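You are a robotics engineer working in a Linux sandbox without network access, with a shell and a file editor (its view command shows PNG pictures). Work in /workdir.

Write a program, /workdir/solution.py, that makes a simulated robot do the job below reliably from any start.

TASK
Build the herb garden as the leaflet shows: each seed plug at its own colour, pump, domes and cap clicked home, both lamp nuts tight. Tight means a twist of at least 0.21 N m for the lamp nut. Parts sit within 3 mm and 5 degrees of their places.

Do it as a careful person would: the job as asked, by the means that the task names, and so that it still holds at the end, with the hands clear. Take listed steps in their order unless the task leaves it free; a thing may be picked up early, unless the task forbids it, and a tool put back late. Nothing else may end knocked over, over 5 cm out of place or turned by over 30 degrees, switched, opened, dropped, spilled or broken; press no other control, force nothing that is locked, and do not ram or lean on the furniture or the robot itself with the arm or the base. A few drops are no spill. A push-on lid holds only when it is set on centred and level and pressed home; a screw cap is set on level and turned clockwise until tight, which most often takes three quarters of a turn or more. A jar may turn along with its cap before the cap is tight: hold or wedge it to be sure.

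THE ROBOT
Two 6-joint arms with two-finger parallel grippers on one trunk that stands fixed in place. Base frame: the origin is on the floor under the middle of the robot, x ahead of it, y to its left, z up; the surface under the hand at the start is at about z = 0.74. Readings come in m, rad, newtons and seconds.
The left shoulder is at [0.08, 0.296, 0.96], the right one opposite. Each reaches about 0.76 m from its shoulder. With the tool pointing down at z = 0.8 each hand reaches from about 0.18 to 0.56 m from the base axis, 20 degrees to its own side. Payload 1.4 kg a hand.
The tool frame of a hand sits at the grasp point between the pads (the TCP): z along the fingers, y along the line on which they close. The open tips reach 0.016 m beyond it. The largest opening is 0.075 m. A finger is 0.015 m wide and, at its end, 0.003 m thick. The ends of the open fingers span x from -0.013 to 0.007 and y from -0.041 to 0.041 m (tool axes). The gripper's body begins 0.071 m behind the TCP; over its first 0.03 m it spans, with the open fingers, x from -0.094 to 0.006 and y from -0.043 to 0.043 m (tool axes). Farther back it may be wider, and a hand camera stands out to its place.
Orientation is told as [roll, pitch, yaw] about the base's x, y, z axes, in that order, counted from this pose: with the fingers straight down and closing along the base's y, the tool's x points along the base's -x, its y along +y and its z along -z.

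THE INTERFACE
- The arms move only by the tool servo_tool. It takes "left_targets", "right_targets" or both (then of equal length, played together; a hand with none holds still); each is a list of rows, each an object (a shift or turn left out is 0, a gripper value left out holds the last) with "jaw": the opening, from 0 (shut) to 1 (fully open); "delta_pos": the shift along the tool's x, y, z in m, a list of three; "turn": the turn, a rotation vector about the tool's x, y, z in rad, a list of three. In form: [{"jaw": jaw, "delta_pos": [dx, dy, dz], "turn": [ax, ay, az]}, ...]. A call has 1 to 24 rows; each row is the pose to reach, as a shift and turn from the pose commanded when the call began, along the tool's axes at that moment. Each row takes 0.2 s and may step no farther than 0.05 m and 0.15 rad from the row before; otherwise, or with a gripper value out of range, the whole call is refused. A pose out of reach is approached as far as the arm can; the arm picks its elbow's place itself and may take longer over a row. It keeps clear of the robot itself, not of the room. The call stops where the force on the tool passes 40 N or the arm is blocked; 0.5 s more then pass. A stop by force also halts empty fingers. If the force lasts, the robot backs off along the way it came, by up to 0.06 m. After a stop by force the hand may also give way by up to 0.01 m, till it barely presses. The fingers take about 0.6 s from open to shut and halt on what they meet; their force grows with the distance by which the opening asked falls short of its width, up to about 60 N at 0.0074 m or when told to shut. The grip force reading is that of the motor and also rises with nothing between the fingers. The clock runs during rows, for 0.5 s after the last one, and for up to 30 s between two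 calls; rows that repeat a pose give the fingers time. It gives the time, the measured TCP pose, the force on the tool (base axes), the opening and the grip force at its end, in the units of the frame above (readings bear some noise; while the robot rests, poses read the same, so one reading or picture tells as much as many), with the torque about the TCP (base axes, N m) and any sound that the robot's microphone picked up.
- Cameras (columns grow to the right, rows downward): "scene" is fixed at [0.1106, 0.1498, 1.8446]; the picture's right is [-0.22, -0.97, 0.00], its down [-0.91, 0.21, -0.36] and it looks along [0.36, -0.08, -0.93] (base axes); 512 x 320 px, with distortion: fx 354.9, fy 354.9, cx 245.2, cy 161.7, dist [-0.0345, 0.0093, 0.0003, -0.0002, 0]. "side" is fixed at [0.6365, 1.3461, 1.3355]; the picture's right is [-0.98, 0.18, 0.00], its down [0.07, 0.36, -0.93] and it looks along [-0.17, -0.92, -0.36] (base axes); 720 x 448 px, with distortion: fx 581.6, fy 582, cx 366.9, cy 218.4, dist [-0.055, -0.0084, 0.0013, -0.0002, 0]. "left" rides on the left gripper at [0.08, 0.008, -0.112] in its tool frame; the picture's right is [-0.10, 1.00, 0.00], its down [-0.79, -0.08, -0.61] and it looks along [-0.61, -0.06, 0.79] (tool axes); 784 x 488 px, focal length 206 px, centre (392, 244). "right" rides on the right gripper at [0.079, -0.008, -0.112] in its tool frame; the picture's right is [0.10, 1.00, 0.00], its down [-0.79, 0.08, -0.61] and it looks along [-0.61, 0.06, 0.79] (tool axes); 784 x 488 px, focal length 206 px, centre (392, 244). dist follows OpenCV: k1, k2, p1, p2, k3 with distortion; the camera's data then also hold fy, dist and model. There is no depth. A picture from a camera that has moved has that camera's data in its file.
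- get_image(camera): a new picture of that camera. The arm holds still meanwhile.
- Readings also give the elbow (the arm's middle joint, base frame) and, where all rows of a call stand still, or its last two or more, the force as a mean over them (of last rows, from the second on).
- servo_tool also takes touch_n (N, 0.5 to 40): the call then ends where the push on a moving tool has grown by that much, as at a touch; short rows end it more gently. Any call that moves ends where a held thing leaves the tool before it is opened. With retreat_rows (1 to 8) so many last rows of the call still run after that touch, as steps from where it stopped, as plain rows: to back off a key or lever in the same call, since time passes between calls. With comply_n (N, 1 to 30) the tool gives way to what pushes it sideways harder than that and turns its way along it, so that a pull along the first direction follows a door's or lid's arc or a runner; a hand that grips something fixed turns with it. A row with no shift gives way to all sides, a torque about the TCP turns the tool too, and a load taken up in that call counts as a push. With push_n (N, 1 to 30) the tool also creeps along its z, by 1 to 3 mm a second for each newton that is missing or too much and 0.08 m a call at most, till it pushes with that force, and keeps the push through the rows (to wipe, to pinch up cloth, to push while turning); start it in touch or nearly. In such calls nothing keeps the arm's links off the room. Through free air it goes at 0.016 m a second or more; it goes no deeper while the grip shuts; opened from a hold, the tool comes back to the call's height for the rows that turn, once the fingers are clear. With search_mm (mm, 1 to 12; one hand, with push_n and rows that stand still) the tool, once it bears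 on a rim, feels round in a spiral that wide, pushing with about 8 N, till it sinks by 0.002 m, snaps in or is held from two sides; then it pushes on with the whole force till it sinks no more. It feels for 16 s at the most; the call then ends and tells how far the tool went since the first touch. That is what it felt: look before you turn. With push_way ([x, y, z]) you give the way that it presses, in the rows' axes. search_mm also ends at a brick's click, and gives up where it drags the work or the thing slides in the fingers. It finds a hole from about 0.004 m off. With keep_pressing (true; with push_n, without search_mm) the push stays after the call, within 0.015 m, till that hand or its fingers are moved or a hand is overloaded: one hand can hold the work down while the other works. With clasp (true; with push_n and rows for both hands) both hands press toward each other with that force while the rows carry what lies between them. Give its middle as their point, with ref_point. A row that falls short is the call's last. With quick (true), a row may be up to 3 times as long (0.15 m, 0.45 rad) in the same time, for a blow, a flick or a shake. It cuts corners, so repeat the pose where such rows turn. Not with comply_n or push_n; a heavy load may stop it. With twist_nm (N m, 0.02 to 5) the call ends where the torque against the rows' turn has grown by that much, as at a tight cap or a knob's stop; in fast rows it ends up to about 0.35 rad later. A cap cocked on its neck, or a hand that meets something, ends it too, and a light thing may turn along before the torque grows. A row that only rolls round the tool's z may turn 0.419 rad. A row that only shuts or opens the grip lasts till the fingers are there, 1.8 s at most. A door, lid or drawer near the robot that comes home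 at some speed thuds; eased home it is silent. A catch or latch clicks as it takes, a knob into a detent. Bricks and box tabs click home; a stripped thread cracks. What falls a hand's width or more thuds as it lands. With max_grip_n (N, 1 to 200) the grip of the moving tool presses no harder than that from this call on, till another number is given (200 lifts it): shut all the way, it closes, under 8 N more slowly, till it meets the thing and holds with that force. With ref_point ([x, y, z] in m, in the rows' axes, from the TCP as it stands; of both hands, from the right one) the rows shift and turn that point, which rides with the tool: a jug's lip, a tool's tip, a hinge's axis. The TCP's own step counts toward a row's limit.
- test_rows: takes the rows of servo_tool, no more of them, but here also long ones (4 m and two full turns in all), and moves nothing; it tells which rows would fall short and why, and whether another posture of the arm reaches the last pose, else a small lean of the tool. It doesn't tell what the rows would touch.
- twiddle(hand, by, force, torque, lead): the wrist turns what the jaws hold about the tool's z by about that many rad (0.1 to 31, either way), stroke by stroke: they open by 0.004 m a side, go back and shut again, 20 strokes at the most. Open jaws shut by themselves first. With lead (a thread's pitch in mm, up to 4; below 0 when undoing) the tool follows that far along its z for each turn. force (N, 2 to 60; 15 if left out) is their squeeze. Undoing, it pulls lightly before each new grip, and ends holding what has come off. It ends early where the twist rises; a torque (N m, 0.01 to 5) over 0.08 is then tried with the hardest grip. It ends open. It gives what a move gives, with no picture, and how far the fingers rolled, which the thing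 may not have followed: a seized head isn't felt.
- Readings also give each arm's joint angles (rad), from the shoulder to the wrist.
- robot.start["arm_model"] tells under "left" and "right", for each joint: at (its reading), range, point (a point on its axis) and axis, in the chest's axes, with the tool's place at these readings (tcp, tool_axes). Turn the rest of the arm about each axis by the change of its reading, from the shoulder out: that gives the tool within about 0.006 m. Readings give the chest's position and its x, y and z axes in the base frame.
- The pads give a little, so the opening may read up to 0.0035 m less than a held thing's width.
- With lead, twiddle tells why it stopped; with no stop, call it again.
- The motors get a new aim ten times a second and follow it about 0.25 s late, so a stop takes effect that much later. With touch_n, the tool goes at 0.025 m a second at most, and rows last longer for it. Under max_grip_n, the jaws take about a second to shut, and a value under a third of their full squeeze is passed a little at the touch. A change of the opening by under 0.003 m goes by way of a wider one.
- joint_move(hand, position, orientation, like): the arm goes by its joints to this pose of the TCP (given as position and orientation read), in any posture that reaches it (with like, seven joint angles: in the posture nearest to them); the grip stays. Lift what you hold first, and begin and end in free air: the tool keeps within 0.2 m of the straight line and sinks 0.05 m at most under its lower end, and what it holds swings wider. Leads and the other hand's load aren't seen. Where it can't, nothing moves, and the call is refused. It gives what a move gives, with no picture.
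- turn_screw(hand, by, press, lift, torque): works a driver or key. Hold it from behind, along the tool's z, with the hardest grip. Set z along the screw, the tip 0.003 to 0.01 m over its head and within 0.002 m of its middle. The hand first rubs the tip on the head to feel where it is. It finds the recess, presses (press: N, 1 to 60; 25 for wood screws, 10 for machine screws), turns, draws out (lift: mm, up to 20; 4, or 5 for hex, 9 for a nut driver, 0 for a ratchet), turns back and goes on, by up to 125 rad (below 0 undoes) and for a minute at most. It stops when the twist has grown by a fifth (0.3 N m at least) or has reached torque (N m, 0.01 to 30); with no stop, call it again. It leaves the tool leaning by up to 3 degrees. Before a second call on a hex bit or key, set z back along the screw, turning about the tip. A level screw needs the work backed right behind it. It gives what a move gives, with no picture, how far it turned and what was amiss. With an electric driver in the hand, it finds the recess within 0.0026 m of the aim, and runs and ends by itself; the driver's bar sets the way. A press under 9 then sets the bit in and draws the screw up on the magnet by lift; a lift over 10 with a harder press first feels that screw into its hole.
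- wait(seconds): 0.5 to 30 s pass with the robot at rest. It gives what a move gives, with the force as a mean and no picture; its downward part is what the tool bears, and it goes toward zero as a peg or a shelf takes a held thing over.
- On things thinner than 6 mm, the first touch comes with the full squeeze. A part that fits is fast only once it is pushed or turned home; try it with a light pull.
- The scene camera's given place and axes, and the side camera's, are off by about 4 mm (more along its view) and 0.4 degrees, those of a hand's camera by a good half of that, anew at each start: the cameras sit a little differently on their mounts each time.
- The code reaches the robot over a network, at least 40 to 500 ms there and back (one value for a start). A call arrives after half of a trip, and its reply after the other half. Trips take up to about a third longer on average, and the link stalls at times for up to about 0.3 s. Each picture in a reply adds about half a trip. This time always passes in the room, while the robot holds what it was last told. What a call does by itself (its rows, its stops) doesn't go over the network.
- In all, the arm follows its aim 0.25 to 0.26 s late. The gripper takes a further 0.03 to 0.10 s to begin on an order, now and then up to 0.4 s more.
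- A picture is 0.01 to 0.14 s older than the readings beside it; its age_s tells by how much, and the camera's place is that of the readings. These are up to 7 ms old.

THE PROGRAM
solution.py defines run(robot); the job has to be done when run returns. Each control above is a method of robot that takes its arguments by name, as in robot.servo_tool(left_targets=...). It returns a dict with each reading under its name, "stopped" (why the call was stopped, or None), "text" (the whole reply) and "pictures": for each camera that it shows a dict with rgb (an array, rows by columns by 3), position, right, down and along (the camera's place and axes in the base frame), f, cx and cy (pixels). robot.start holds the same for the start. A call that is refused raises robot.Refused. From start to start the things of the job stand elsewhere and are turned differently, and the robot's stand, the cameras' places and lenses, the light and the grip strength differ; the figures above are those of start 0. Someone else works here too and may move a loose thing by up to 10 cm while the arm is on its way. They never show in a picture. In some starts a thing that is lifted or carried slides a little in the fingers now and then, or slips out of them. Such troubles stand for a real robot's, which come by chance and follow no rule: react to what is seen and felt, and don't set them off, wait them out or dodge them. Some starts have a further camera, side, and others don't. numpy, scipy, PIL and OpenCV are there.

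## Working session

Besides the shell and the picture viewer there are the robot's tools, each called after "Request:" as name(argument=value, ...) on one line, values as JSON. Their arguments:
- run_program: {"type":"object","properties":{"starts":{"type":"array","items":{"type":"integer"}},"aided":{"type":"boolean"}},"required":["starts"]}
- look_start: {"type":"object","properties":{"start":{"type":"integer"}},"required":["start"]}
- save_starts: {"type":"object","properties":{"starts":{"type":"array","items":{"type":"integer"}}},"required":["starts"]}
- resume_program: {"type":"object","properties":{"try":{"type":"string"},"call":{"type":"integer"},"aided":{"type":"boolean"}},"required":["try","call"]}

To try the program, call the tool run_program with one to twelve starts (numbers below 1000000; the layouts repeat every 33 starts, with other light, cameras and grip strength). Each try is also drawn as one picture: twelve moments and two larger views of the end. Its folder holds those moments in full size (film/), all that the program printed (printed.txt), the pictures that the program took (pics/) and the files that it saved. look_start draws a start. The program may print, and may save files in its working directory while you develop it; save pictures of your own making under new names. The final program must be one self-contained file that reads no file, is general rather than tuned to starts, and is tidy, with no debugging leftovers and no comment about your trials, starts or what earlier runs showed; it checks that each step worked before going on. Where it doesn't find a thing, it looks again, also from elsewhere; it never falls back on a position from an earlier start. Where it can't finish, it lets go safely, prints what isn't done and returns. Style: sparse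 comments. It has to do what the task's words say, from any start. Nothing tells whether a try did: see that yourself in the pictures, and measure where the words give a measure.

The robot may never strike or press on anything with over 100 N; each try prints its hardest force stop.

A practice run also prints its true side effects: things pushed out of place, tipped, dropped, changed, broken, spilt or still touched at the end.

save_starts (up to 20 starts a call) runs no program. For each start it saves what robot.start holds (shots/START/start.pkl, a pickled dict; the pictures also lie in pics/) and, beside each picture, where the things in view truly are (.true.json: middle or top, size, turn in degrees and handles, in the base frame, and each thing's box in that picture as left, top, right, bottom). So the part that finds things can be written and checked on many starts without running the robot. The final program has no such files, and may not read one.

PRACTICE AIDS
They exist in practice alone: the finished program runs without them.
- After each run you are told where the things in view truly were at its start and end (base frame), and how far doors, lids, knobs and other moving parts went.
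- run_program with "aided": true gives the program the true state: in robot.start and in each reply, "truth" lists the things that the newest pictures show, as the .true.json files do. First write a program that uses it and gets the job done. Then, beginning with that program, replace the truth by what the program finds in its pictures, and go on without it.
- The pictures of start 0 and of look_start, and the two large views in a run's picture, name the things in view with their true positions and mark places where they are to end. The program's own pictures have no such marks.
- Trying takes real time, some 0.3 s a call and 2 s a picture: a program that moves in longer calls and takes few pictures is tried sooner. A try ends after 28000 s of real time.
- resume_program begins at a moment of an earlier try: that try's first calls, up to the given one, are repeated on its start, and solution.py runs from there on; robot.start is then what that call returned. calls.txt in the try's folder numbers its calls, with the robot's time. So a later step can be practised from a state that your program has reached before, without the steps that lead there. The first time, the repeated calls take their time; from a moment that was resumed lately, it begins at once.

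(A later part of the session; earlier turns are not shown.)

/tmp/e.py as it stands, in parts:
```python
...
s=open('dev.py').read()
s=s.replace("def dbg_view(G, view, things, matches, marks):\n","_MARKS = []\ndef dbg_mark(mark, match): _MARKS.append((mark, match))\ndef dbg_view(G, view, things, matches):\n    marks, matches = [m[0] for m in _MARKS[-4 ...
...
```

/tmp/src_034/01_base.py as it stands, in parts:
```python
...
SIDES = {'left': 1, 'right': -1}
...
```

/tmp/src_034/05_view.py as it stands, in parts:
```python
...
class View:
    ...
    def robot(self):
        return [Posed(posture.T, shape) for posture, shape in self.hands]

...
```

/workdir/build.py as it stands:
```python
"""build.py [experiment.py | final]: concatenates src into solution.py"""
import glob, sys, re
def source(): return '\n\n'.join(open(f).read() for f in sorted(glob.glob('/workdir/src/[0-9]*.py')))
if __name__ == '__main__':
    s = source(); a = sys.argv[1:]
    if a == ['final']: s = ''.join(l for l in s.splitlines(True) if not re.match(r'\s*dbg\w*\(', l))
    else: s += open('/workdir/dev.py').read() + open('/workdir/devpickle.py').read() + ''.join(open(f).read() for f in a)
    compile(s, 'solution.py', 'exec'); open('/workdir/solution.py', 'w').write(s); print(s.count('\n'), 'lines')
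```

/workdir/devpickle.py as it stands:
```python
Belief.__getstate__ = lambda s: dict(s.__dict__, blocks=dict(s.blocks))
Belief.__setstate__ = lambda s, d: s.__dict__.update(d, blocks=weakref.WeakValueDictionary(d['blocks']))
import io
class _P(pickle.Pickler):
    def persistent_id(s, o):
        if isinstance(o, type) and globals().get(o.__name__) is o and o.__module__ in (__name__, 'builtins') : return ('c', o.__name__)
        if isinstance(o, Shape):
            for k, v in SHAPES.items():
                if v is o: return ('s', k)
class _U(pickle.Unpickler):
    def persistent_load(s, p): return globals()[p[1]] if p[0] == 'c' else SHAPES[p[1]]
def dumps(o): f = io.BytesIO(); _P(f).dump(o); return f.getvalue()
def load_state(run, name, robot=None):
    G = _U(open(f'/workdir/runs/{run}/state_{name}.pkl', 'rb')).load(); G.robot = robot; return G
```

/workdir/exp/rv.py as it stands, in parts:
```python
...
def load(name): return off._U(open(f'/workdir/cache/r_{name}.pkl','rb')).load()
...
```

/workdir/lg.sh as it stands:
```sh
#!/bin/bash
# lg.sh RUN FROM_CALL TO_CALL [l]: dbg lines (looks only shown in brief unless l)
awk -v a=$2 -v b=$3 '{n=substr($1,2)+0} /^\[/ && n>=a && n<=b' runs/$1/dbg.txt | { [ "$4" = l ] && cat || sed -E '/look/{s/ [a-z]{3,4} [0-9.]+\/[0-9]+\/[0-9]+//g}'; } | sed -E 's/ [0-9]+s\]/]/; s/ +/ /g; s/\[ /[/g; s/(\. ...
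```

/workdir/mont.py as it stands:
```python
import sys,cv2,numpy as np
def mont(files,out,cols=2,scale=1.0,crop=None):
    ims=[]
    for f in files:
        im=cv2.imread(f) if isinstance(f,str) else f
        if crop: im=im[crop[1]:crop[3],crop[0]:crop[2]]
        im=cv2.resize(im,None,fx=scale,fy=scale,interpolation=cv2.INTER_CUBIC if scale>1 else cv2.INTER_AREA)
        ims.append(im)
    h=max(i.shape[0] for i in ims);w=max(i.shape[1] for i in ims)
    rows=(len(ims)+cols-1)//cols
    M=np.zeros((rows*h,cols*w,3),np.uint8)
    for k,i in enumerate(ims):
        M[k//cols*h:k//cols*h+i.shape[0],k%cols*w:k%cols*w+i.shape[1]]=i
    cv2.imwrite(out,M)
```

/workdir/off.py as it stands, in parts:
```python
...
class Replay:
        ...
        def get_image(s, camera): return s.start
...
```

View /workdir/v/a.png

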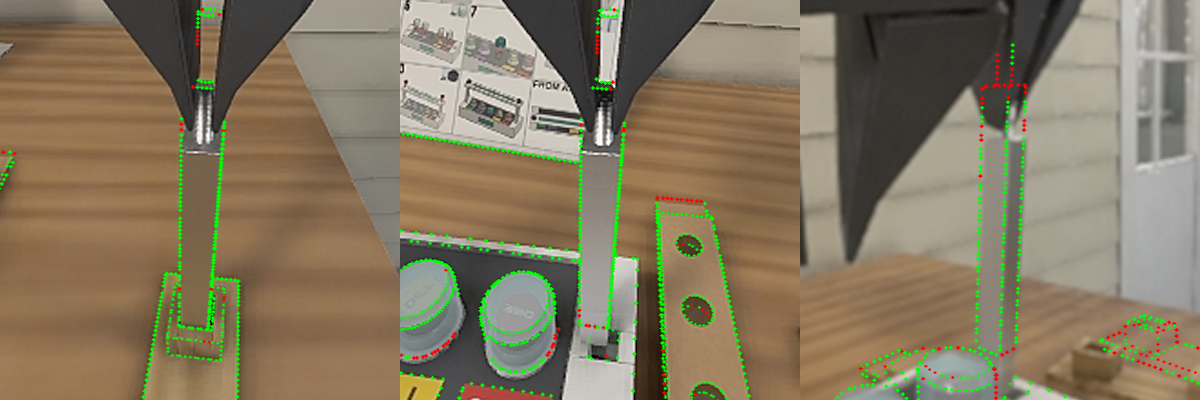

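```bash
cd /workdir && cat > exp/w.py <<'E'
import sys;sys.path[:0]=['/workdir']
from off import *
R=Replay(sys.argv[1])
for n in range(int(sys.argv[2]),int(sys.argv[3])+1):
    name,kw,r=R.L[n]
    print(n,name[:5],r.get('time_s'),*['%s w%.1f g%.0f p%s f%s'%(s[0],r[s+'_width']*1000,r[s+'_gripper_force'],np.round(r[s+'_position'],3),np.round(r[s+'_contact_force'])) for s in sys.argv[4:] if s+'_width' in r], r.get('stopped') or '', [l for l in r['text'].splitlines() if 'heard' in l] or '')
E
timeout 60 python exp/w.py 035_start307 508 522 right; timeout 60 python exp/w.py 035_start317 522 530 left right; cat src/08_arm.py
```

```text
508 servo 812.6 r w42.0 g0 p[ 0.511 -0.428  0.891] f[-3.  1. -1.]  
509 servo 814.2 r w42.0 g0 p[ 0.513 -0.427  0.892] f[-1. -0. -0.]  
510 servo 815.6 r w15.2 g53 p[ 0.513 -0.427  0.892] f[-2.  1.  0.]  
511 servo 817.0 r w6.3 g53 p[ 0.515 -0.428  0.924] f[ 0.  0. -4.]  
512 get_i None  
513 servo 820.6 r w6.3 g54 p[ 0.478 -0.16   0.983] f[6. 2. 5.]  
514 servo 825.5 r w6.3 g52 p[ 0.479 -0.16   0.983] f[4. 3. 5.]  
515 get_i None  
516 get_i None  
517 servo 827.5 r w6.3 g53 p[ 0.482 -0.161  0.981] f[-8. -2.  4.]  
518 servo 829.1 r w6.3 g53 p[ 0.483 -0.161  0.981] f[ 3.  2. 13.]  
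519 servo 829.9 r w6.3 g53 p[ 0.483 -0.161  0.983] f[-4. -1. -3.]  
520 servo 830.7 r w6.3 g53 p[ 0.483 -0.161  0.983] f[-2. -0. -2.]  
521 servo 831.6 r w20.3 g0 p[ 0.483 -0.161  0.983] f[-2.  0. -0.]  
522 servo 833.0 r w20.3 g0 p[ 0.483 -0.162  1.012] f[-7. -2. -5.]  
522 servo 897.2 l w73.8 g0 p[0.244 0.198 0.787] f[-0.  0.  1.] r w73.8 g0 p[ 0.241 -0.127  0.786] f[-0.  0.  2.]  
523 get_i None  
524 get_i None  
525 servo 899.5 l w73.8 g0 p[0.246 0.198 0.756] f[0. 0. 3.] r w73.8 g0 p[ 0.238 -0.126  0.758] f[1. 1. 3.]  
526 servo 901.3 l w31.9 g0 p[0.246 0.198 0.756] f[ 2. -1. -1.] r w32.3 g0 p[ 0.24  -0.126  0.758] f[ 0. -1.  0.]  
527 servo 903.0 l w16.0 g32 p[0.246 0.198 0.756] f[ 0. -0. -1.] r w15.9 g27 p[ 0.24  -0.126  0.758] f[ 1. -1. -0.]  
528 servo 904.6 l w73.8 g0 p[0.245 0.198 0.756] f[ 1.  0. -0.] r w73.7 g0 p[ 0.24  -0.125  0.758] f[ 0. -0. -0.]  
529 servo 905.5 l w73.8 g0 p[0.245 0.197 0.756] f[ 1. -0. -1.] r w73.7 g0 p[ 0.24  -0.126  0.758] f[0. 0. 1.]  
530 servo 907.0 l w73.8 g0 p[0.244 0.198 0.786] f[ 0.  1. -3.] r w73.7 g0 p[ 0.239 -0.129  0.785] f[-1. -0. -3.]  
# ---------------------------------------------------------------- arms

class Mishap(Exception):
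    """A step did not go as it should."""


class Surprise(Mishap):
    """A closer look calls for another plan; nothing has been touched."""


class Arm:
    """One arm: what it was told, what it reads and where its hand truly is."""

    FRICTION = np.array([8.5, 8, 6.5, 7.5, 13, 13]) / 1000
    STIFFNESS = np.array([80, 80, 80, 10, 10, 10])

    def __init__(self, robot, belief, side):
        self.side, self.sign = side, SIDES[side]
        self.model = ArmModel(belief, side)
        self.posture = self.held = None
        self.shut, self.adrift, self.troubles = False, False, []
        self.balance = np.ones(3, np.float32)
        self.drag = np.array([self.FRICTION, self.FRICTION])
        self.aim = self.command = self.angles(robot.start)
        self.read(robot.start)
        picture = robot.get_image(camera=side)['pictures'][side]
        lens = pose(picture['position'], rot(rotvec(np.c_[picture['right'], picture['down'], picture['along']])))
        self.camera = Frame(belief, inv(shoulder(side) @ forward(self.aim)) @ lens, doubt((1.6, 2, 3), 0.22), self)

    def mirrored(self, q):
        """The left arm's joint angles, turned into this arm's."""
        return np.array(q) * (self.sign, 1, 1, 1, self.sign, self.sign)

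    def angles(self, reply):
        """The joint readings, made finer by the tool's position, which is told with more digits."""
        q = reply[self.side + '_joint angles']
        q = self.mirrored([-q[0], q[1], q[3], q[4], q[5] - np.pi / 2, q[6]])
        miss = reply[self.side + '_position'] - (shoulder(self.side) @ forward(q))[:3, 3]
        return q + 0.3 * np.linalg.pinv(levers(q)[:3]) @ miss

    def told(self, q):
        self.command, self.aim = q, q - self.bearing(q)

    def read(self, reply):
        q = self.angles(reply)
        self.width, self.squeeze = reply[self.side + '_width'], reply[self.side + '_gripper_force']
        self.twist = reply[self.side + '_wrist_torque'][2]
        if not self.posture or (q != self.posture.q).any():
            drive = np.clip((self.aim - q) / (0.5 * self.friction(q, 1)), -1, 1)
            drive[4] = np.clip(drive[4] - self.model.weight(q)[4] / 0.06, -1, 1)
            self.posture = Posture(self.model, q, drive, self.posture)
            self.q = q - self.model.backlash.value * drive

    @property
    def T(self):
        return self.posture.T

    def jacobian(self):
        return self.posture.jacobian()

    def levers(self, point):
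        return levers(self.posture.angles, carry(inv(self.T), point))

    def predict(self, q):
        return self.model.base.T @ forward(q + self.model.error(q) + self.posture.value)

    def trunk_gap(self, q):
        """How far the hand is from the space that the robot keeps clear round its trunk."""
        T, balls = shoulder(self.side) @ forward(q), hand_balls(0.06)
        x, y, z = carry(T, balls[:, :3]).T
        gaps = np.maximum(np.minimum(np.maximum(x - 0.175, z - 0.865), x - 0.115), np.abs(y) - 0.475)
        return (gaps - balls[:, 3] - 0.01 * (balls[:, 3] > 0)).min()

    def reach(self, T, margin=0.07):
        """Rough joint angles for a pose of the hand, or None."""
        true = inverse(inv(self.model.base.T) @ T)
        q = None if true is None else true - self.model.offset.value
        if joint_margin(q) >= margin and (T[0, 3] > 0.38 or self.trunk_gap(q) > 0.1 * margin - 0.005):
            return q
        return None

    def solve(self, T):
        q = self.reach(T, 0)
        if q is None:
            raise Mishap('a pose is out of reach')
        true = q + self.model.offset.value - self.posture.value
        for _ in range(4):
            q = true - self.model.error(q)
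        return q

    def line(self, T, step=0.012, turn=0.08):
        """Joint angles along the straight way to a pose."""
        start = self.T
        twist = difference(start, T)
        count = int(max(norm(twist[:3]) / step, norm(twist[3:]) / turn)) + 1
        return [self.solve(start @ small(twist * (k + 1) / count)) for k in range(count)]

    def friction(self, q, way):
        """How far each joint stays behind its aim when it goes one way or the other."""
        return way * (np.where(way > 0, *self.drag) + 0.1 * np.abs(self.model.weight(q)) / self.STIFFNESS)

    def learn(self, way):
        """Corrects the friction by where the joints stopped."""
        excess = np.clip(way * (self.aim - self.q - self.friction(self.q, way)), -0.012, 0.012)
        self.drag = np.clip(self.drag + 0.3 * excess * [way > 0, way < 0], 0, 0.04)

    def lead(self, way):
        """Aims that run ahead of a way by as much as friction holds each joint back."""
        strain, aims = (self.aim - self.q) / self.friction(self.q, 1), []
        for before, q in zip([self.q] + way, way):
            strain = np.clip(0.4 * np.clip(strain, -1, 1) + (q - before) / 0.002, -1, 1)
            aims.append(q + self.friction(q, strain))
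        return aims

    def bearing(self, q):
        """What has to be added to an aim to bear the load."""
        return WEIGHTS.get(self.held and self.held.kind, 0) * levers(q)[2] / self.STIFFNESS

    def pushing(self, q, force, point):
        """The aim at which the arm, held at q, pushes through a point of the room."""
        give = force @ levers(q + self.model.offset.value, carry(inv(self.predict(q)), point))[:3] / self.STIFFNESS
        return q + give + self.friction(q, np.clip(give / 0.02, -1, 1)) * (0, 1, 1, 0, 0, 0)


def rows_needed(start, end, shift, turn):
    for count in itertools.count(max(1, int(np.abs(end - start).max() / turn / 2))):
        poses = [forward(q) for q in np.linspace(start, end, count + 1)]
        steps = np.array([difference(a, b) for a, b in zip(poses, poses[1:])])
        if norm(steps[:, :3], axis=1).max() <= shift and norm(steps[:, 3:], axis=1).max() <= turn:
            return count


def sweep(*corners):
    """Joint angles from the first corner through the others, a row apart and slower toward the end."""
    way = [q for a, b in zip(corners, corners[1:]) for q in np.linspace(a, b, rows_needed(a, b, 0.035, 0.12), False)]
    return way[1:] + [way[-1] + share * (corners[-1] - way[-1]) for share in (0.65, 0.93, 1)]


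def settling(way):
    """Rows to stand still after a way: a nearly stretched arm is slow to come to rest."""
    delay = 7 / (np.array(way)[::-1, 2] - STRAIGHT)
    return max(1, int((np.abs(delay - delay[0]) - np.arange(len(way))).max()) - 1)


class Body:
    """Both arms and the calls that drive them."""

    def __init__(self, robot):
        self.robot = robot
        self.belief, self.clicked = Belief(), False
        self.arms = self.left, self.right = [Arm(robot, self.belief, side) for side in SIDES]

    def play(self, ways, width=None, **options):
        """Sends the arms through their aims, side by side. Tells whether they got to the end."""
        jaw = {} if width is None else {'jaw': float(np.clip(width / OPEN, 0, 1))}
        ways = {arm: [q + arm.bearing(q) for q in way] for arm, way in ways.items()}
        for arm in ways if jaw else ():
            arm.shut = width == 0
        rows, pace = [np.array([arm.command for arm in ways])], 3 if options.get('quick') else 1
        for k in range(max(map(len, ways.values()))):
            aims = np.clip([way[min(k, len(way) - 1)] for way in ways.values()], JOINT_LOW - 0.02, JOINT_HIGH + 0.02)
            count = max(rows_needed(a, b, 0.049 * pace, 0.148 * pace) for a, b in zip(rows[-1], aims))
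            rows.extend(np.linspace(rows[-1], aims, count + 1)[1:])
        for first in range(1, len(rows), 24):
            part = dict(zip(ways, np.swapaxes(rows[first:first + 24], 0, 1)))
            for arm, aims in part.items():
                steps = [difference(forward(arm.command), forward(q)).round(7).tolist() for q in aims]
                options[arm.side + '_targets'] = [dict(delta_pos=step[:3], turn=step[3:], **jaw) for step in steps]
            reply = self.robot.servo_tool(**options)
            for sound in re.findall('snap|pop', reply['text'].partition('heard:')[2]):
                self.clicked = sound == 'snap'
            dbg_reply(reply)
            halted = bool(reply['stopped']) or 'hand out of reach' in reply['text']
            for arm in self.arms:
                arm.adrift |= halted
                if halted or arm in ways:
                    arm.told(arm.angles(reply) if halted else part[arm][-1])
                arm.read(reply)
            for arm in self.arms:
                if arm.adrift:
                    self.stand_still(arm, reply)
            if halted:
                return False
        return True

    def stand_still(self, arm, reply):
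        """After a stop an arm's commanded pose is not quite known; this makes it the one that the arm reads."""
        with contextlib.suppress(self.robot.Refused):
            rested = self.robot.joint_move(hand=arm.side, position=reply[arm.side + '_position'],
                                           orientation=reply[arm.side + '_orientation'],
                                           like=reply[arm.side + '_joint angles'])
            arm.told(arm.angles(reply))
            arm.read(rested)
            arm.adrift = bool(rested['stopped'])
            dbg('    resynced', arm.side, rested['stopped'])

    def other(self, arm):
        return self.left if arm is self.right else self.right

    def picture(self, arm):
        return View(arm, self.other(arm), self.robot.get_image(camera=arm.side)['pictures'][arm.side])
```

```bash
cd /workdir && timeout 100 python see.py 035_start317 523 524 && ls runs/035_start317/film | head -30; sed -n 520,532p runs/035_start317/calls.txt | cut -c1-200; cat src/04_parts.py
```

```text
00_0s.png
01_66s.png
02_116s.png
03_164s.png
04_257s.png
05_366s.png
06_562s.png
07_779s.png
08_961s.png
09_1125s.png
10_1389s.png
11_1620s.png
520 888.5 s servo_tool
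521 888.6 s get_image
522 897.2 s servo_tool
523 897.4 s get_image
524 897.7 s get_image
525 899.5 s servo_tool
526 901.3 s servo_tool
527 903.0 s servo_tool
528 904.6 s servo_tool
529 905.5 s servo_tool
530 907.0 s servo_tool
531 913.0 s servo_tool
532 913.9 s servo_tool
# ---------------------------------------------------------------- the kit and the hands (mm)

WOOD, WHITE, DARK, TEAL = (130, 99, 66), (180, 179, 173), (55, 55, 54), (62, 142, 138)
GLASS, SOIL, MIRROR = (132, 146, 144), (58, 48, 42), (np.nan,) * 3
HERBS = {'basil': ((62, 124, 66), -118), 'thyme': ((102, 72, 138), -58),
         'dill': ((185, 152, 42), 58), 'chive': ((160, 54, 50), 118)}
POST_X = 166
STORED = np.array([(-42, 0, 8), (42, 0, 8)]) * MM
# A finger in sections: z, x of its back edge, and y of its inner and outer face.
FINGER = np.array([(16, -3.7, 0, 2.6), (-10, -26.6, 0.8, 7.0), (-50, -62, 2.7, 23.2), (-63, -92, 3, 28)])
OPEN = 0.075


@functools.lru_cache(maxsize=200)
def hand(width):
    """The gripper at an opening, in the tool's axes; of its edges only the outline is kept."""
    solids = [Solid(DARK, Polytope(list(itertools.product((-94, 7), (-43, 43), (-87, -56))), [])),
              Solid(DARK, Round(-215, -86, 57, x=-44))]
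    for s, k in itertools.product((-1, 1), range(3)):
        corners = [(x, s * (y + width / MM / 2), z) for z, back, inner, outer in FINGER[k:k + 2]
                   for x in (back, 6.6) for y in (inner, outer)]
        solids.append(Solid(DARK, Polytope(corners, [(0, 4), (3, 7)] if k < 2 else [])))
    return Shape(*solids)


@functools.lru_cache(maxsize=200)
def hand_balls(width):
    """Centres and radii of balls that cover the fingers, the gripper's body and its camera."""
    balls = [(86.5, y, -120.7, 14.5) for y in (-11, 11)] + [(x, 0, -120, 11) for x in (10, 28, 46, 64)]
    balls += [(-44, 0, z, 40) for z in (-120, -155, -190)]
    balls += [(x, y, z, 6) for x in np.linspace(-91, 4, 7) for y in np.linspace(-40, 40, 6) for z in (-60, -84)]
    for z in (16, 11, 5, -2, -9, -16, -23, -30, -37, -44, -52):
        back, inner, outer = (np.interp(z, FINGER[::-3, 0], FINGER[::-3, k]) for k in (1, 2, 3))
        balls += [(x, s * (y + width / MM / 2), z, 0) for x in np.linspace(back, 6.6, 3 if z > 0 else 5)
                  for y in (inner, outer) for s in (-1, 1)]
    return np.array(balls) * MM


def kit():
    bore, filler, ends = Round(30, 48.9, 27), Round(0, 22.8, 20.4), (-POST_X, POST_X)
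    shapes = {
        'tank': Shape(Solid(WHITE, box(368, 119.8, 0, 69.4), [box(294, 107.6, 62, 69.4), box(294, 98, 7, 62)]
                            + [box(17, 17, 40, 69.4, x) for x in ends]),
                      Solid(TEAL, box(46, 38, 7, 13), [box(41.6, 33.6, 7, 13), box(13, 38, 7, 13)]),
                      Solid(TEAL, box(100, 0.2, 20.8, 51, y=-60))),
        'deck': Shape(Solid(DARK, box(291.6, 106, 0, 4.5), [Round(0, 4.5, 31, x=x) for _, x in HERBS.values()]
                            + [filler]),
                      Solid(DARK, Round(4.5, 22.8, 26.6), [filler]),
                      *[Solid(colour, box(48.4, 21.6, 4.5, 4.8, x, -37.4)) for colour, x in HERBS.values()]),
        'basket': Shape(*[Solid(WHITE, Round(*ring), [bore]) for ring in (
            (0, 35.8, 24.5, 30.4), (35.8, 38.8, 42.25), (38.8, 47, 33), (47, 48.9, 33, 31.7))], smooth=True),
        'dome': Shape(Solid(GLASS, Round(0, 28.6, 39.8)), Solid(GLASS, Round(28.6, 33.6, 39.8, 33.8))),
        'cap': Shape(Solid(TEAL, Round(0, 17.9, 35.4)), Solid(TEAL, Round(17.9, 20.8, 35.4, 31.5))),
        'nut': Shape(Solid(DARK, Round(0, 11.4, 30.6)), Solid(DARK, Round(11.4, 15.1, 30.6, 26))),
        'pump': Shape(Solid(DARK, box(39.7, 31.7, 0, 27.6)), Solid(DARK, Round(27.6, 35.5, 7.2))),
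        'bar': Shape(Solid(WHITE, box(368, 48, 0, 15.7), [Round(0, 15.7, 10, x=x) for x in ends]),
                     Solid(TEAL, box(279.4, 15.6, 15.7, 15.9))),
        'post': Shape(Solid(MIRROR, box(15.8, 15.8, 0, 149.7)), Solid(MIRROR, Round(149.7, 174.5, 7.4))),
        'rack': Shape(Solid(WOOD, box(251, 52, 6, 19.5), [Round(6, 19.5, 23.4, x=x) for x in (-90, -30, 30, 90)]),
                      Solid(WOOD, box(320, 52, 0, 6))),
        'holder': Shape(Solid(WOOD, box(150, 50, 0, 8)),
                        *[Solid(WOOD, box(30, 30, 8, 29, x), [box(18.4, 18.4, 8, 29, x)]) for x in (-42, 42)]),
        'leaflet': Shape(Solid(WHITE, Polytope([(x + d, y, z) for x, z in ((0, 0), (150, 260))
                                                for d in (0, 3) for y in (-210, 210)]))),
    }
    shapes['stand'] = Shape(*shapes['holder'].solids, *[Solid(MIRROR, body) for x in (-42, 42) for body in (
        box(15.8, 15.8, 8, 157.7, x), Round(157.7, 182.5, 7.4, x=x))])
    for herb, (colour, _) in HERBS.items():
        shapes[herb] = Shape(Solid(SOIL, Round(0, 41.3, 18.7, 24)), Solid(colour, Round(41.3, 59, 24)))
    return shapes


SHAPES = kit()
SMALL = ('basket', 'dome', 'cap', 'nut', 'pump', *HERBS)
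KINDS = ('tank', 'deck', 'bar', 'post', 'rack', *SMALL)
COUNTS = {'basket': 4, 'dome': 4, 'post': 2, 'nut': 2}
WEIGHTS = {'deck': 1.7, 'pump': 0.6, 'post': 1.0, 'bar': 1.2}
# The turn about its own z after which a part looks the same; round parts are not listed.
SYMMETRY = {'tank': 360, 'deck': 360, 'leaflet': 360, 'bar': 180, 'pump': 180, 'rack': 180, 'holder': 180,
            'stand': 180, 'post': 90}
# The turns from upright in which a part comes to rest once it has tipped over.
TIPPED = {**dict.fromkeys(HERBS, [ry(86.4 * DEG)]), **dict.fromkeys(('dome', 'cap', 'nut', 'post'), [ry(90 * DEG)]),
          'basket': [ry(76 * DEG)], 'pump': [ry(90 * DEG), rx(90 * DEG)]}


def rests(kind):
    return [np.eye(3), *TIPPED.get(kind, []), rx(np.pi)]


def resting(kind, R):
    """A part's pose on the plane z = 0, turned by R, with its middle over the origin."""
    shape = SHAPES[kind]
    return pose((*-(R @ shape.centre)[:2], -(shape.corners @ R[2]).min()), R)


def levelled(kind, T):
    """The nearest pose in which a part lies still on a level floor."""
    ups = [R[2] for R in rests(kind)]
    if kind not in SYMMETRY:
        ups = [np.r_[unit(T[2, :2]) * norm(up[:2]), up[2]] for up in ups]
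    up = max(ups, key=lambda up: up @ T[2, :3])
    middle = pose(carry(T, SHAPES[kind].centre))
    return middle @ pose(R=rot(cross(T[:3, :3] @ up, EZ))) @ inv(middle) @ T
```

View /workdir/v/a.png

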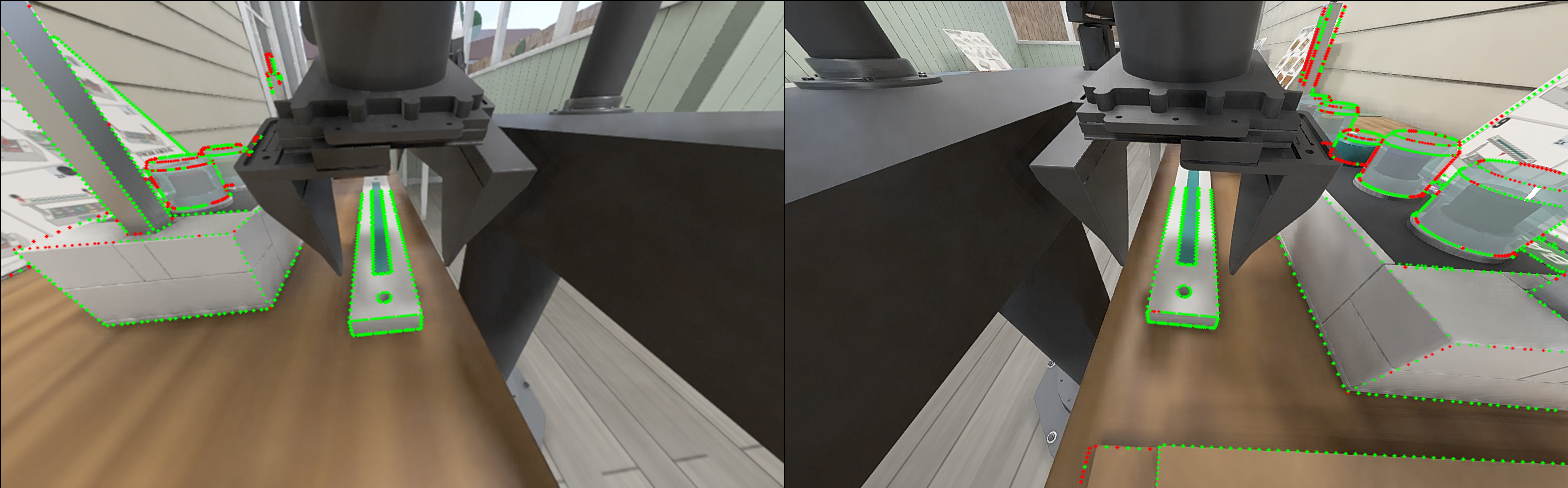

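```bash
cd /workdir && timeout 60 python exp/w.py 035_start301 611 620 left right; timeout 60 python exp/w.py 035_start301 522 525 left right; ./lg.sh 035_start301 534 586 l | cut -c1-150 | sed -E 's/look (.) .* (POST.*)/look \1 \2/'
```

```text
611 get_i None  
612 servo 1054.7 l w61.9 g0 p[0.304 0.046 0.797] f[-3.  2.  2.] r w61.5 g0 p[ 0.29  -0.267  0.791] f[-2. -0.  1.]  
613 servo 1056.5 l w61.9 g0 p[0.31  0.037 0.798] f[-1. -1.  2.] r w61.5 g0 p[ 0.291 -0.267  0.791] f[-1.  0.  1.]  
614 servo 1058.0 l w62.0 g0 p[0.31  0.038 0.778] f[-0.  1. 11.] r w61.3 g0 p[ 0.289 -0.262  0.774] f[-4. -6. 18.]  
615 servo 1059.7 l w62.0 g0 p[0.31  0.038 0.777] f[-2.  2. 14.] r w61.3 g0 p[ 0.289 -0.263  0.773] f[-6. -6. 27.]  
616 servo 1061.9 l w18.0 g0 p[0.311 0.038 0.78 ] f[-2.  1.  2.] r w16.0 g0 p[ 0.294 -0.261  0.775] f[ 2. -0. -1.]  
617 servo 1063.6 l w0.2 g0 p[0.311 0.038 0.78 ] f[-0.  0.  1.] r w0.0 g8 p[ 0.292 -0.261  0.775] f[ 1. -1.  0.]  
618 servo 1065.3 l w0.2 g0 p[0.311 0.038 0.78 ] f[-1.  1.  1.] r w0.0 g9 p[ 0.292 -0.261  0.775] f[ 2. -2. -1.]  
619 servo 1067.0 l w0.2 g0 p[0.311 0.038 0.78 ] f[-2.  0.  2.] r w0.0 g8 p[ 0.292 -0.261  0.775] f[ 1. -1. -0.]  
620 servo 1068.2 l w62.1 g0 p[0.311 0.038 0.78 ] f[ 0. -0.  0.] r w62.5 g0 p[ 0.291 -0.261  0.775] f[ 3. -1. -1.]  
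522 get_i None  
523 servo 906.7 l w73.5 g0 p[0.294 0.051 0.768] f[-1. -0.  2.] r w74.0 g0 p[ 0.295 -0.246  0.761] f[-1.  0.  2.]  
524 servo 908.4 l w47.7 g26 p[0.295 0.05  0.769] f[ 2. -2.  0.] r w48.0 g26 p[ 0.297 -0.246  0.761] f[-0. -1. -0.]  
525 servo 909.7 l w47.7 g26 p[0.314 0.054 0.814] f[-1.  1. -4.] r w48.0 g26 p[ 0.316 -0.244  0.807] f[-0.  0. -4.]  
[534] approach [0.20 0.17 -0.35 ] [-0.97 0.55 2.10]
[535] look r POST 0.86/69/1 BAR 0.94/157/0
[535] line up seen [-0.52 -0.85] turn 0.00 tilt [2.56 -0.03] height 5.1
[535] line up seen [-0.93 -0.66] turn 0.00 tilt [2.56 -0.03] height 8.0
[536] line up [-0.20 0.59] turn 0.00 tilt [2.47 0.00] height 5.2
[536] line up [-0.61 0.8 ] turn 0.00 tilt [2.47 0.00] height 8.2
[537] look r POST 0.84/70/1 BAR 0.95/162/0
[537] line up seen [-0.50 -1.27] turn 0.00 tilt [2.65 0.00] height 5.0
[537] line up seen [-0.91 -1.07] turn 0.00 tilt [2.65 0.00] height 8.1
[538] line up [0.04 -1.61] turn 0.00 tilt [2.61 0.06] height 5.2
[538] line up [-0.40 -1.38] turn 0.00 tilt [2.61 0.06] height 8.8
[539] line up [-0.16 -0.47] turn 0.00 tilt [2.57 0.04] height 5.4
[539] line up [-0.60 -0.25] turn 0.00 tilt [2.57 0.04] height 8.6
[540] look r POST 0.85/69/0 BAR 0.94/159/0
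[540] line up seen [-0.19 -1.62] turn 0.00 tilt [2.75 0.21] height 5.0
[540] line up seen [-0.62 -1.41 ] turn 0.00 tilt [2.75 0.21] height 8.5
[541] line up [0.88 -0.89] turn 0.00 tilt [2.66 0.45] height 5.1
[541] line up [0.45 -0.68 ] turn 0.00 tilt [2.66 0.45] height 8.4
[542] look r POST 0.86/69/0 BAR 0.94/166/0
[542] line up seen [0.80 -1.47] turn 0.00 tilt [2.77 0.47] height 5.0
[542] line up seen [0.38 -1.26] turn 0.00 tilt [2.77 0.47] height 8.4
[543] line up [0.26 -1.62] turn 0.00 tilt [2.86 0.33] height 5.2
[543] line up [-0.25 -1.36] turn 0.00 tilt [2.86 0.33] height 9.7
[544] line up [-0.29 -1.73] turn 0.00 tilt [2.86 0.19] height 5.3
[544] line up [-0.89 -1.42] turn 0.00 tilt [2.86 0.19] height 10.8
[545] line up [0.51 -1.24] turn 0.00 tilt [2.58 0.33] height 5.5
[545] line up [-0.07 -0.93] turn 0.00 tilt [2.58 0.33] height 10.8
[546] look r POST 0.86/68/0 BAR 0.93/160/0
[546] line up seen [0.16 -0.94] turn 0.00 tilt [2.99 0.35] height 5.1
[546] line up seen [-0.42 -0.63] turn 0.00 tilt [2.99 0.35] height 10.7
[547] sunk 6.5
[548] look l POST 0.84/61/4 BAR 0.96/154/0
[548] line up seen [-0.97 2.29] turn 0.00 tilt [3.01 1.82] height 8.3
[548] line up seen [-0.56 2.35] turn 0.00 tilt [3.01 1.82] height 8.0
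[549] line up [-0.35 3.07] turn 0.00 tilt [3.39 1.71] height 8.7
[549] line up [0.07 3.13] turn 0.00 tilt [3.39 1.71] height 7.9
[550] line up [-1.09 2.06] turn 0.00 tilt [3.46 1.58] height 9.3
[550] line up [-0.64 2.11 ] turn 0.00 tilt [3.46 1.58] height 8.1
[551] line up [-2.15 1.22] turn 0.00 tilt [3.42 1.43] height 10.1
[551] line up [-1.68 1.26] turn 0.00 tilt [3.42 1.43] height 8.2
[552] line up [-3.28 1.37] turn 0.00 tilt [3.33 1.13] height 11.4
[552] line up [-2.73 1.38] turn 0.00 tilt [3.33 1.13] height 9.6
[553] line up [-4.51 1.46] turn 0.00 tilt [3.29 0.79] height 12.7
[553] line up [-3.91 1.44] turn 0.00 tilt [3.29 0.79] height 9.6
[554] line up [-5.26 3.12] turn 0.00 tilt [2.91 0.74] height 13.3
[554] line up [-4.63 3.08] turn 0.00 tilt [2.91 0.74] height 9.5
[555] line up [-5.07 2.23] turn 0.00 tilt [3.06 0.65] height 14.1
[555] line up [-4.40 2.17] turn 0.00 tilt [3.06 0.65] height 9.6
[556] line up [-4.73 4.13] turn 0.00 tilt [2.91 0.71] height 14.0
[556] line up [-4.06 4.07] turn 0.00 tilt [2.91 0.71] height 9.6
[557] line up [-5.91 2.20] turn 0.00 tilt [3.11 0.52] height 14.2
[557] line up [-5.24 2.14] turn 0.00 tilt [3.11 0.52] height 9.6
[558] line up [-5.11 4.63] turn 0.00 tilt [2.73 0.64] height 14.5
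[558] line up [-4.42 4.56] turn 0.00 tilt [2.73 0.64] height 10.0
[559] line up [-5.79 4.37] turn 0.00 tilt [2.8 0.44] height 15.6
[559] line up [-5.06 4.25] turn 0.00 tilt [2.8 0.44] height 8.4
[560] line up [-9.40 4.78] turn 0.00 tilt [2.52 0.00] height 16.5
[560] line up [-8.62 4.63] turn 0.00 tilt [2.52 0.00] height 8.4
[561] line up [-8.47 7.38] turn 0.00 tilt [1.99 0.01] height 17.1
[561] line up [-7.65 7.20] turn 0.00 tilt [1.99 0.01] height 8.4
[562] line up [-9.87 5.19] turn 0.00 tilt [2.30 -0.23] height 17.8
[562] line up [-9.00 4.99] turn 0.00 tilt [2.30 -0.23] height 8.4
[563] line up [-10.17 8.04] turn 0.00 tilt [1.90 -0.33] height 18.3
[563] line up [-9.27 7.81] turn 0.00 tilt [1.90 -0.33] height 8.5
[564] line up [-11.55 7.37] turn 0.00 tilt [2.05 -0.72] height 20.2
[564] line up [-10.52 7.06] turn 0.00 tilt [2.05 -0.72] height 8.6
[565] line up [-11.92 7.58] turn 0.00 tilt [2.05 -0.73] height 19.9
[565] line up [-10.90 7.28] turn 0.00 tilt [2.05 -0.73] height 8.6
[566] line up [-13.37 7.92] turn 0.00 tilt [1.90 -1.18] height 21.7
[566] line up [-12.21 7.54] turn 0.00 tilt [1.90 -1.18] height 9.0
[567] line up [-16.75 7.30] turn 0.00 tilt [2.02 -1.47] height 20.8
[567] line up [-15.66 6.96] turn 0.00 tilt [2.02 -1.47] height 9.2
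[568] line up [-17.28 7.42] turn 0.00 tilt [1.86 -0.90] height 17.1
[568] line up [-16.43 7.24] turn 0.00 tilt [1.86 -0.90] height 10.5
[569] line up [-17.41 8.12] turn 0.00 tilt [1.52 -0.93] height 17.9
[569] line up [-16.51 7.91] turn 0.00 tilt [1.52 -0.93] height 10.8
[570] line up [-15.05 8.40] turn 0.00 tilt [1.28 -0.16] height 15.5
[570] line up [-14.29 8.28] turn 0.00 tilt [1.28 -0.16] height 10.9
[571] line up [-14.27 8.37] turn 0.00 tilt [1.37 -0.01] height 14.9
[571] line up [-13.53 8.27] turn 0.00 tilt [1.37 -0.01] height 11.8
[572] line up [-13.10 6.83] turn 0.00 tilt [1.82 0.26] height 13.2
[572] line up [-12.45 6.77] turn 0.00 tilt [1.82 0.26] height 10.4
[573] line up [-12.68 8.33] turn 0.00 tilt [1.42 0.39] height 13.5
[573] line up [-12.01 8.26] turn 0.00 tilt [1.42 0.39] height 10.5
[574] line up [-15.78 6.53] turn 0.00 tilt [1.64 -0.32] height 15.6
[574] line up [-15.01 6.39] turn 0.00 tilt [1.64 -0.32] height 11.0
[575] line up [-15.06 8.09] turn 0.00 tilt [1.23 -0.21] height 15.6
[575] line up [-14.29 7.95] turn 0.00 tilt [1.23 -0.21] height 11.3
[576] line up [-15.97 7.33 ] turn 0.00 tilt [1.13 -0.27] height 16.1
[576] line up [-15.16 7.17] turn 0.00 tilt [1.13 -0.27] height 11.4
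[577] line up [-16.53 8.76] turn 0.00 tilt [0.92 -0.40] height 16.7
[577] line up [-15.68 8.58] turn 0.00 tilt [0.92 -0.40] height 11.8
[581] MISHAP lamp bar a part cannot be lined up with its place
```

```bash
cd /workdir && cat jt.py; for s in left right; do timeout 60 python jt.py 035_start301 $s 534 560 | cut -c1-170; done; for r in runs/035_*; do awk '/SAVED post 2/{f=1} /SAVED lamp bar|MISHAP/{if(f){print ""};f=0} f&&/line up/{n++} f&&/sunk/{printf "%d:%s ", n/2, $NF; n=0}' $r/dbg.txt; done
```

```text
"""jt.py RUN SIDE FROM TO: per call, change of q and aim - q in mrad"""
from off import *
def joints(run,side):
    L=readlog(run);a=Arm.__new__(Arm);a.side,a.sign=side,SIDES[side];aim=q=a.angles(L[0][2]);out=[]
    for n,(name,kw,r) in enumerate(L):
        if name in('get_image','start'): continue
        rows=kw.get(side+'_targets');q0,q=q,a.angles(r)
        aims=[aim]+[inverse(forward(aim)@small(np.r_[w['delta_pos'],w['turn']])) for w in rows or []]
        aim=q if r['stopped'] else aims[-1]
        if 'aims' in r: aim=r['aims'][side]
        out.append((n,q0,q,np.array(aims),r))
    return out
if __name__=='__main__':
    np.set_printoptions(formatter={'float':lambda x:'%5.0f'%x})
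    for n,q0,q,aims,r in joints(sys.argv[1],sys.argv[2]):
        if int(sys.argv[3])<=n<=int(sys.argv[4]): print(n,len(aims)-1,'dq',(q-q0)*1e3,'lag',(aims[-1]-q)*1e3,'F',np.array(r[sys.argv[2]+'_contact_force']))
534 2 dq [  -20    33   -63    54    35    17] lag [   -2     6    -8    -3     5    13] F [   -6     4    -5]
536 5 dq [    0     0    -5     3    -2    -0] lag [   -1    -6    -1     3   -14     1] F [   -1     1    -2]
538 5 dq [    2    -2     0    -0    -0     0] lag [   -2    -5    -2     1   -17     1] F [   -2     1    -5]
539 5 dq [   -1    -0     1    -0    -2    -0] lag [    1    -5    -3    -2   -18     1] F [   -5     4    -5]
541 5 dq [    1     0    -0     2    -2    -0] lag [   -0    -5    -3    -4   -20     1] F [   -5     3    -5]
543 5 dq [   -1    -0    -5     5     2    -0] lag [    1    -5     2   -24   -23     1] F [   -4     2    -3]
544 5 dq [   -0     0    -5     2     2     2] lag [    1    -5     3   -21   -27    -1] F [   -3     2    -3]
545 5 dq [    2     0    -0    -0    -5     0] lag [   -1    -5    -2    -4   -25    -1] F [   -4     2    -3]
547 4 dq [    2    49    -2    -2    -2    -5] lag [   -1    13    -2     1     4     5] F [   -3     3    -1]
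549 5 dq [   -3    -0    -5     4     7    -0] lag [    2    -6     3     8    16     1] F [   -5     4    -4]
550 5 dq [    0    -0    -2     1     2    -0] lag [    0    -6     0    12    26     1] F [   -5     3    -5]
551 5 dq [    1     0    -3     0     1     0] lag [   -1    -6     1    15    23     1] F [   -2     2    -2]
552 5 dq [    0    -0    -6     0     0     0] lag [   -1    -6     4    19     4     1] F [   -4     3    -4]
553 5 dq [    0    -0    -5    -0     2    -0] lag [   -1    -6     3    26   -27     1] F [    0     2    -2]
554 5 dq [   -0     2    -7    -0    -5    -0] lag [   -1    -8     5    34   -24     1] F [   -3     2    -3]
555 5 dq [    0    -2     0     2     3     0] lag [   -1    -6    -2    41    -1     1] F [   -4     3    -5]
556 5 dq [   -2     2    -3    -0    -3    -0] lag [    1    -8     1    45   -24     2] F [   -0     2    -3]
557 5 dq [    2    -0    -0     0     7    -2] lag [   -1    -7    -2    51    20     3] F [   -6     4    -5]
558 5 dq [   -2     0    -2    -0    -9    -0] lag [    1    -7     1    55   -23     1] F [   -1     2    -3]
559 5 dq [   -0     0    -5     2     5    -2] lag [    1    -7     3    58    24     3] F [   -2     1    -2]
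560 6 dq [    2     5   -14    -0    -0    -7] lag [   -1   -12    13    66    25     8] F [    1     1    -1]
534 2 dq [  -21    -5    42   -41    40    19] lag [   -6   -29     8   -13    12    13] F [    7     2     2]
536 5 dq [    0     0     2    -0    -2     0] lag [    0    -6    -4    12   -15     1] F [   -1     0    -3]
538 5 dq [    1    -0    -0     1     0    -2] lag [   -1    -6    -4    12   -19     3] F [    0     1    -0]
539 5 dq [   -1    -0    -0     0    -0    -0] lag [    0    -6    -4     2   -23     2] F [    2     1    -0]
541 5 dq [   -0     0     0     4    -0    -0] lag [    0    -6    -4     9   -26     2] F [   -2     0    -2]
543 5 dq [   -0    -0    -0    -2     2    -0] lag [    0    -6    -4   -15   -31     2] F [    1     1    -0]
544 5 dq [    0    -0     0    -3     0    -0] lag [    0    -6    -4    -0   -32     2] F [    2     0     1]
545 5 dq [    1    -0    -0     3    -4    -0] lag [   -1    -6    -4    10   -30     2] F [    0     2    -1]
547 4 dq [   -0    33     2     0    -5    -3] lag [    1    14    -6     1     2     3] F [   -5    -2    -3]
549 5 dq [    2    -0    -2    -3     4     0] lag [   -1    -5    -4     4    17     2] F [   -1    -0    -2]
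550 5 dq [   -3    -0    -0    -4     0    -0] lag [    2    -5    -4   -14    26     2] F [   -4    -1    -3]
551 5 dq [    1     0    -0    -0    -2     0] lag [   -0    -5    -3    -3    28     1] F [   -3    -2    -4]
552 5 dq [   -0    -0    -5     0    -0    -0] lag [    0    -5     2    15    27     1] F [   -1    -0    -1]
553 5 dq [   -1    -0    -0    -7     2     1] lag [    1    -5    -2    28    29     0] F [    6     0     1]
554 5 dq [   -4     0     0     4     0     2] lag [    5    -5    -2    25    36    -2] F [   -1    -1    -3]
555 5 dq [   -0    -0    -0    -0    -0    -2] lag [   -0    -5    -2    33    49     0] F [    2     0    -1]
556 5 dq [   -0    -0     0    -2     1    -0] lag [   -0    -5    -2    38    47     0] F [    1    -1    -2]
557 5 dq [   -0     0    -0    -0     2     0] lag [   -0    -5    -2    37    58     0] F [    1    -1    -1]
558 5 dq [   -2    -2     1     0     2    -0] lag [    2    -3    -3    47    54     0] F [    7    -1     2]
559 5 dq [   -7     0     6    -2    10     6] lag [    8    -4    -9    48    59    -6] F [    2    -0    -1]
560 6 dq [   -8    -0     0     0     9    -0] lag [    7    -4    -6    52    59    -1] F [   -1    -0    -3]
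7:6.2 1:6.6 
12:6.5 
5:7.0 1:7.4 
1:4.3 10:3.9 
14:5.2 13:4.2 
6:4.3 3:5.3 
1:5.4 18:4.9 
17:3.3 3:5.2 
5:2.3 0:4.5 21:3.9 

8:7.9 1:8.0 
```

```bash
cd /workdir && for r in runs/029_* runs/034_* runs/035_*; do awk '/SAVED post 2/{f=1} /SAVED lamp bar/{if(f){print ""};f=0} f&&/approach/{ap=$0} f&&/line up/{a=b;b=$0;n++; if(n==1)first=$0} f&&/sunk/{sub(/.*line up (seen)? *\[/,"[",a);sub(/ turn.*/,"",a);sub(/.*line up (seen)? *\[/,"[",first);sub(/ turn.*/,"",first);printf "first%s n%d %s->%s | ",first, n/2, a, $NF; n=0}' $r/dbg.txt; done | sed -E 's/([0-9]\.[0-9])[0-9]+/\1/g; s/ +/ /g'
```

```text
first[2.3 1.7] n11 [0.1 1.2]->4.2 | 
first[-1.6 0.5] n8 [-1.2 -0.2 ]->6.0 | 
first[ 1.7 -1.6 ] n15 [ 0.8 -0.6]->3.7 | 
first[ 0.3 -0.3] n1 [ 0.3 -0.3]->7.7 | 
first[-0.1 -0.3] n3 [-0.7 0.0]->5.6 | 
first[0.1 2.6] n14 [-1.0 0.7]->6.0 | 
first[-0.6 -3.1 ] n15 [ 1.1 -1.1 ]->7.8 | 
first[-0.2 -0.3] n1 [-0.2 -0.3]->6.6 | 
first[ 1.0 -1.2] n7 [ 0.9 -1.0]->6.1 | 
first[0.0 0.6] n3 [-0.0 0.1]->6.4 | 
first[ 2.2 -0.8] n5 [ 0.4 -0.4]->4.7 | 
first[ 1.7 -0.6] n17 [ 1.6 -0.6]->4.1 | 
first[ 0.0 -1.0] n16 [0.8 0.1]->-0.8 | first[ 0.0 -1.0] n0 [0.8 0.1]->-1.0 | first[0.6 1.5] n28 [0.8 1.3]->-0.6 | first[0.6 1.5] n0 [0.8 1.3]->-0.6 | first[-0.2 3.9] n41 [0.7 0.5]->5.7 | 
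first[ 1.8 -1.0] n20 [0.6 0.8]->7.0 | 
first[ 0.5 -0.7] n16 [ 1.2 -0.5]->5.8 | 
first[-0.7 -2.4] n7 [-0.1 -1.2]->6.2 | first[-0.1 0.3] n1 [-0.1 0.3]->6.6 | 
first[-0.5 -0.8] n12 [ 0.1 -0.9]->6.5 | first[-0.9 2.2] n45 [-0.0 -1.3]->5.7 | first[-0.2 2.9] n8 [0.1 1.1]->6.8 | 
first[-1.0 0.1] n5 [-1.1 0.2]->7.0 | first[-0.8 0.3] n1 [-0.8 0.3]->7.4 | 
first[ 0.5 -0.4] n1 [ 0.5 -0.4]->4.3 | first[0.6 1.3] n10 [-0.6 0.8]->3.9 | 
first[-2.2 -2.8] n14 [-0.8 -0.8]->5.2 | first[-1.3 3.3] n13 [0.2 1.3 ]->4.2 | 
first[-1.1 -2.3 ] n6 [-0.1 -0.1]->4.3 | first[3.5 0.4] n3 [0.5 0.5]->5.3 | 
first[-0.0 -1. ] n1 [-0.0 -1. ]->5.4 | first[0.6 1.0] n18 [-0.8 1.2]->4.9 | 
first[-0.6 -1.7] n17 [ 0.3 -1.6]->3.3 | first[ 2.9 -0.1] n3 [-0.8 0.3]->5.2 | 
first[ 2.2 -1.3] n5 [0.9 0.1]->2.3 | first[ 2.2 -1.3] n0 [0.9 0.1]->4.5 | first[2.7 1.2] n21 [0.2 1.9]->3.9 | 
first[ 0.2 -1.1] n8 [-0.0 -1.2]->7.9 | first[ 0.4 -0.2] n1 [ 0.4 -0.2]->8.0 | 
```

```bash
cd /workdir
cat > exp/r.py <<'E'

def main(robot):
    f = open('/workdir/runs/035_start317/log.pkl', 'rb')
    for n in range(527): name, kw, r = pickle.load(f)
    print(kw['left_targets'][0], kw['right_targets'][0], len(kw['left_targets']))
    for s in ('left', 'right'): robot.get_image(camera=s)
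    r = robot.servo_tool(left_targets=kw['left_targets'][:1], right_targets=kw['right_targets'][:1], max_grip_n=30)
    for k in range(8):
        print(r.get('time_s'), r.get('left_width'), r.get('right_width'))
        r = robot.get_image(camera=('left', 'right')[k % 2])
    r = robot.wait(seconds=0.5); print(r['left_width'], r['right_width'])
E
python build.py exp/r.py
```

```text
2684 lines
```

Request:
resume_program(try="035_start317", call=525)

```text
start 317: the program ran to its end; ended at 905 s after 12 calls; force stops 0; side effects: herbs lamp is still touched; picture: runs/036_start317/film.png
truly, at the start (base frame, m): garden tank middle [0.535, 0.004, 0.775], turned 89.0 degrees; pod deck middle [0.5, 0.282, 0.751], turned 6.0 degrees; pod basket middle [0.255, 0.542, 0.764], turned 5.0 degrees; basil seed plug middle [0.338, -0.235, 0.776], turned -88.0 degrees; pod basket middle [0.439, 0.439, 0.764], turned -105.0 degrees; thyme seed plug middle [0.366, -0.044, 0.77], turned -52.0 degrees; pod basket middle [0.464, 0.518, 0.764], turned 163.0 degrees; dill seed plug middle [0.602, -0.237, 0.77], turned -18.0 degrees; pod basket middle [0.257, 0.325, 0.764], turned 38.0 degrees; chive seed plug middle [0.265, -0.201, 0.77], turned 18.0 degrees; lamp bar middle [0.251, 0.033, 0.748], turned -91.0 degrees; lamp post middle [0.45, -0.398, 0.835], turned -122.0 degrees; lamp post middle [0.522, -0.442, 0.835], turned -122.0 degrees; water pump middle [0.348, 0.136, 0.758], turned 25.0 degrees; pod dome middle [0.333, -0.426, 0.758], turned 160.0 degrees; pod dome middle [0.347, -0.35, 0.758], turned 56.0 degrees
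truly, at the end (base frame, m): garden tank middle [0.403, 0.001, 0.775], turned 90.0 degrees; pod deck middle [0.402, 0.001, 0.813], turned 90.0 degrees; pod basket middle [0.401, 0.12, 0.795], turned -57.0 degrees; basil seed plug middle [0.402, -0.117, 0.805], turned -61.0 degrees; pod basket middle [0.401, -0.057, 0.795], turned -161.0 degrees; thyme seed plug middle [0.4, -0.057, 0.805], turned -58.0 degrees; pod basket middle [0.402, 0.059, 0.795], turned 96.0 degrees; dill seed plug middle [0.401, 0.059, 0.805], turned 21.0 degrees; pod basket middle [0.402, -0.117, 0.795], turned -88.0 degrees; chive seed plug middle [0.4, 0.12, 0.805], turned 64.0 degrees; lamp bar middle [0.244, 0.032, 0.764], turned -91.0 degrees; lamp post middle [0.403, -0.165, 0.867], turned -90.0 degrees; lamp post middle [0.403, 0.167, 0.867], turned 0.0 degrees; water pump middle [0.403, 0.001, 0.766], turned -90.0 degrees; pod dome middle [0.401, 0.12, 0.829], turned -59.0 degrees; pod dome middle [0.401, -0.057, 0.829], turned 116.0 degrees
{'delta_pos': [-0.0007494, 0.0041127, -0.0033015], 'turn': [-0.012897, 0.0111067, 0.002154], 'jaw': 0.0} {'delta_pos': [-0.001481, -0.0059372, -0.0045393], 'turn': [0.0179919, -0.0025572, -0.001893], 'jaw': 0.0} 5
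901.5 0.0439 0.0436
None None None
None None None
None None None
None None None
None None None
None None None
None None None
0.016 0.016
```

```bash
cd /workdir; ls runs/036_start317/pics | tail -24; timeout 60 python - <<'E'
from off import *
F=sorted(glob.glob('runs/036_start317/pics/*.png')+glob.glob('runs/036_start317/pics/*.jpg'))
print(len(F))
F=F[-10:-4]
mont([cv2.resize(cv2.imread(f)[150:350,270:520][...,::-1],None,fx=2,fy=2,interpolation=cv2.INTER_CUBIC) for f in F],'v/a.png',3)
E
```

```text
577_left.json
577_left.png
578_right.json
578_right.png
580_left.json
580_left.png
581_right.json
581_right.png
582_left.json
582_left.png
583_right.json
583_right.png
584_left.json
584_left.png
585_right.json
585_right.png
586_left.json
586_left.png
587_right.json
587_right.png
10
```

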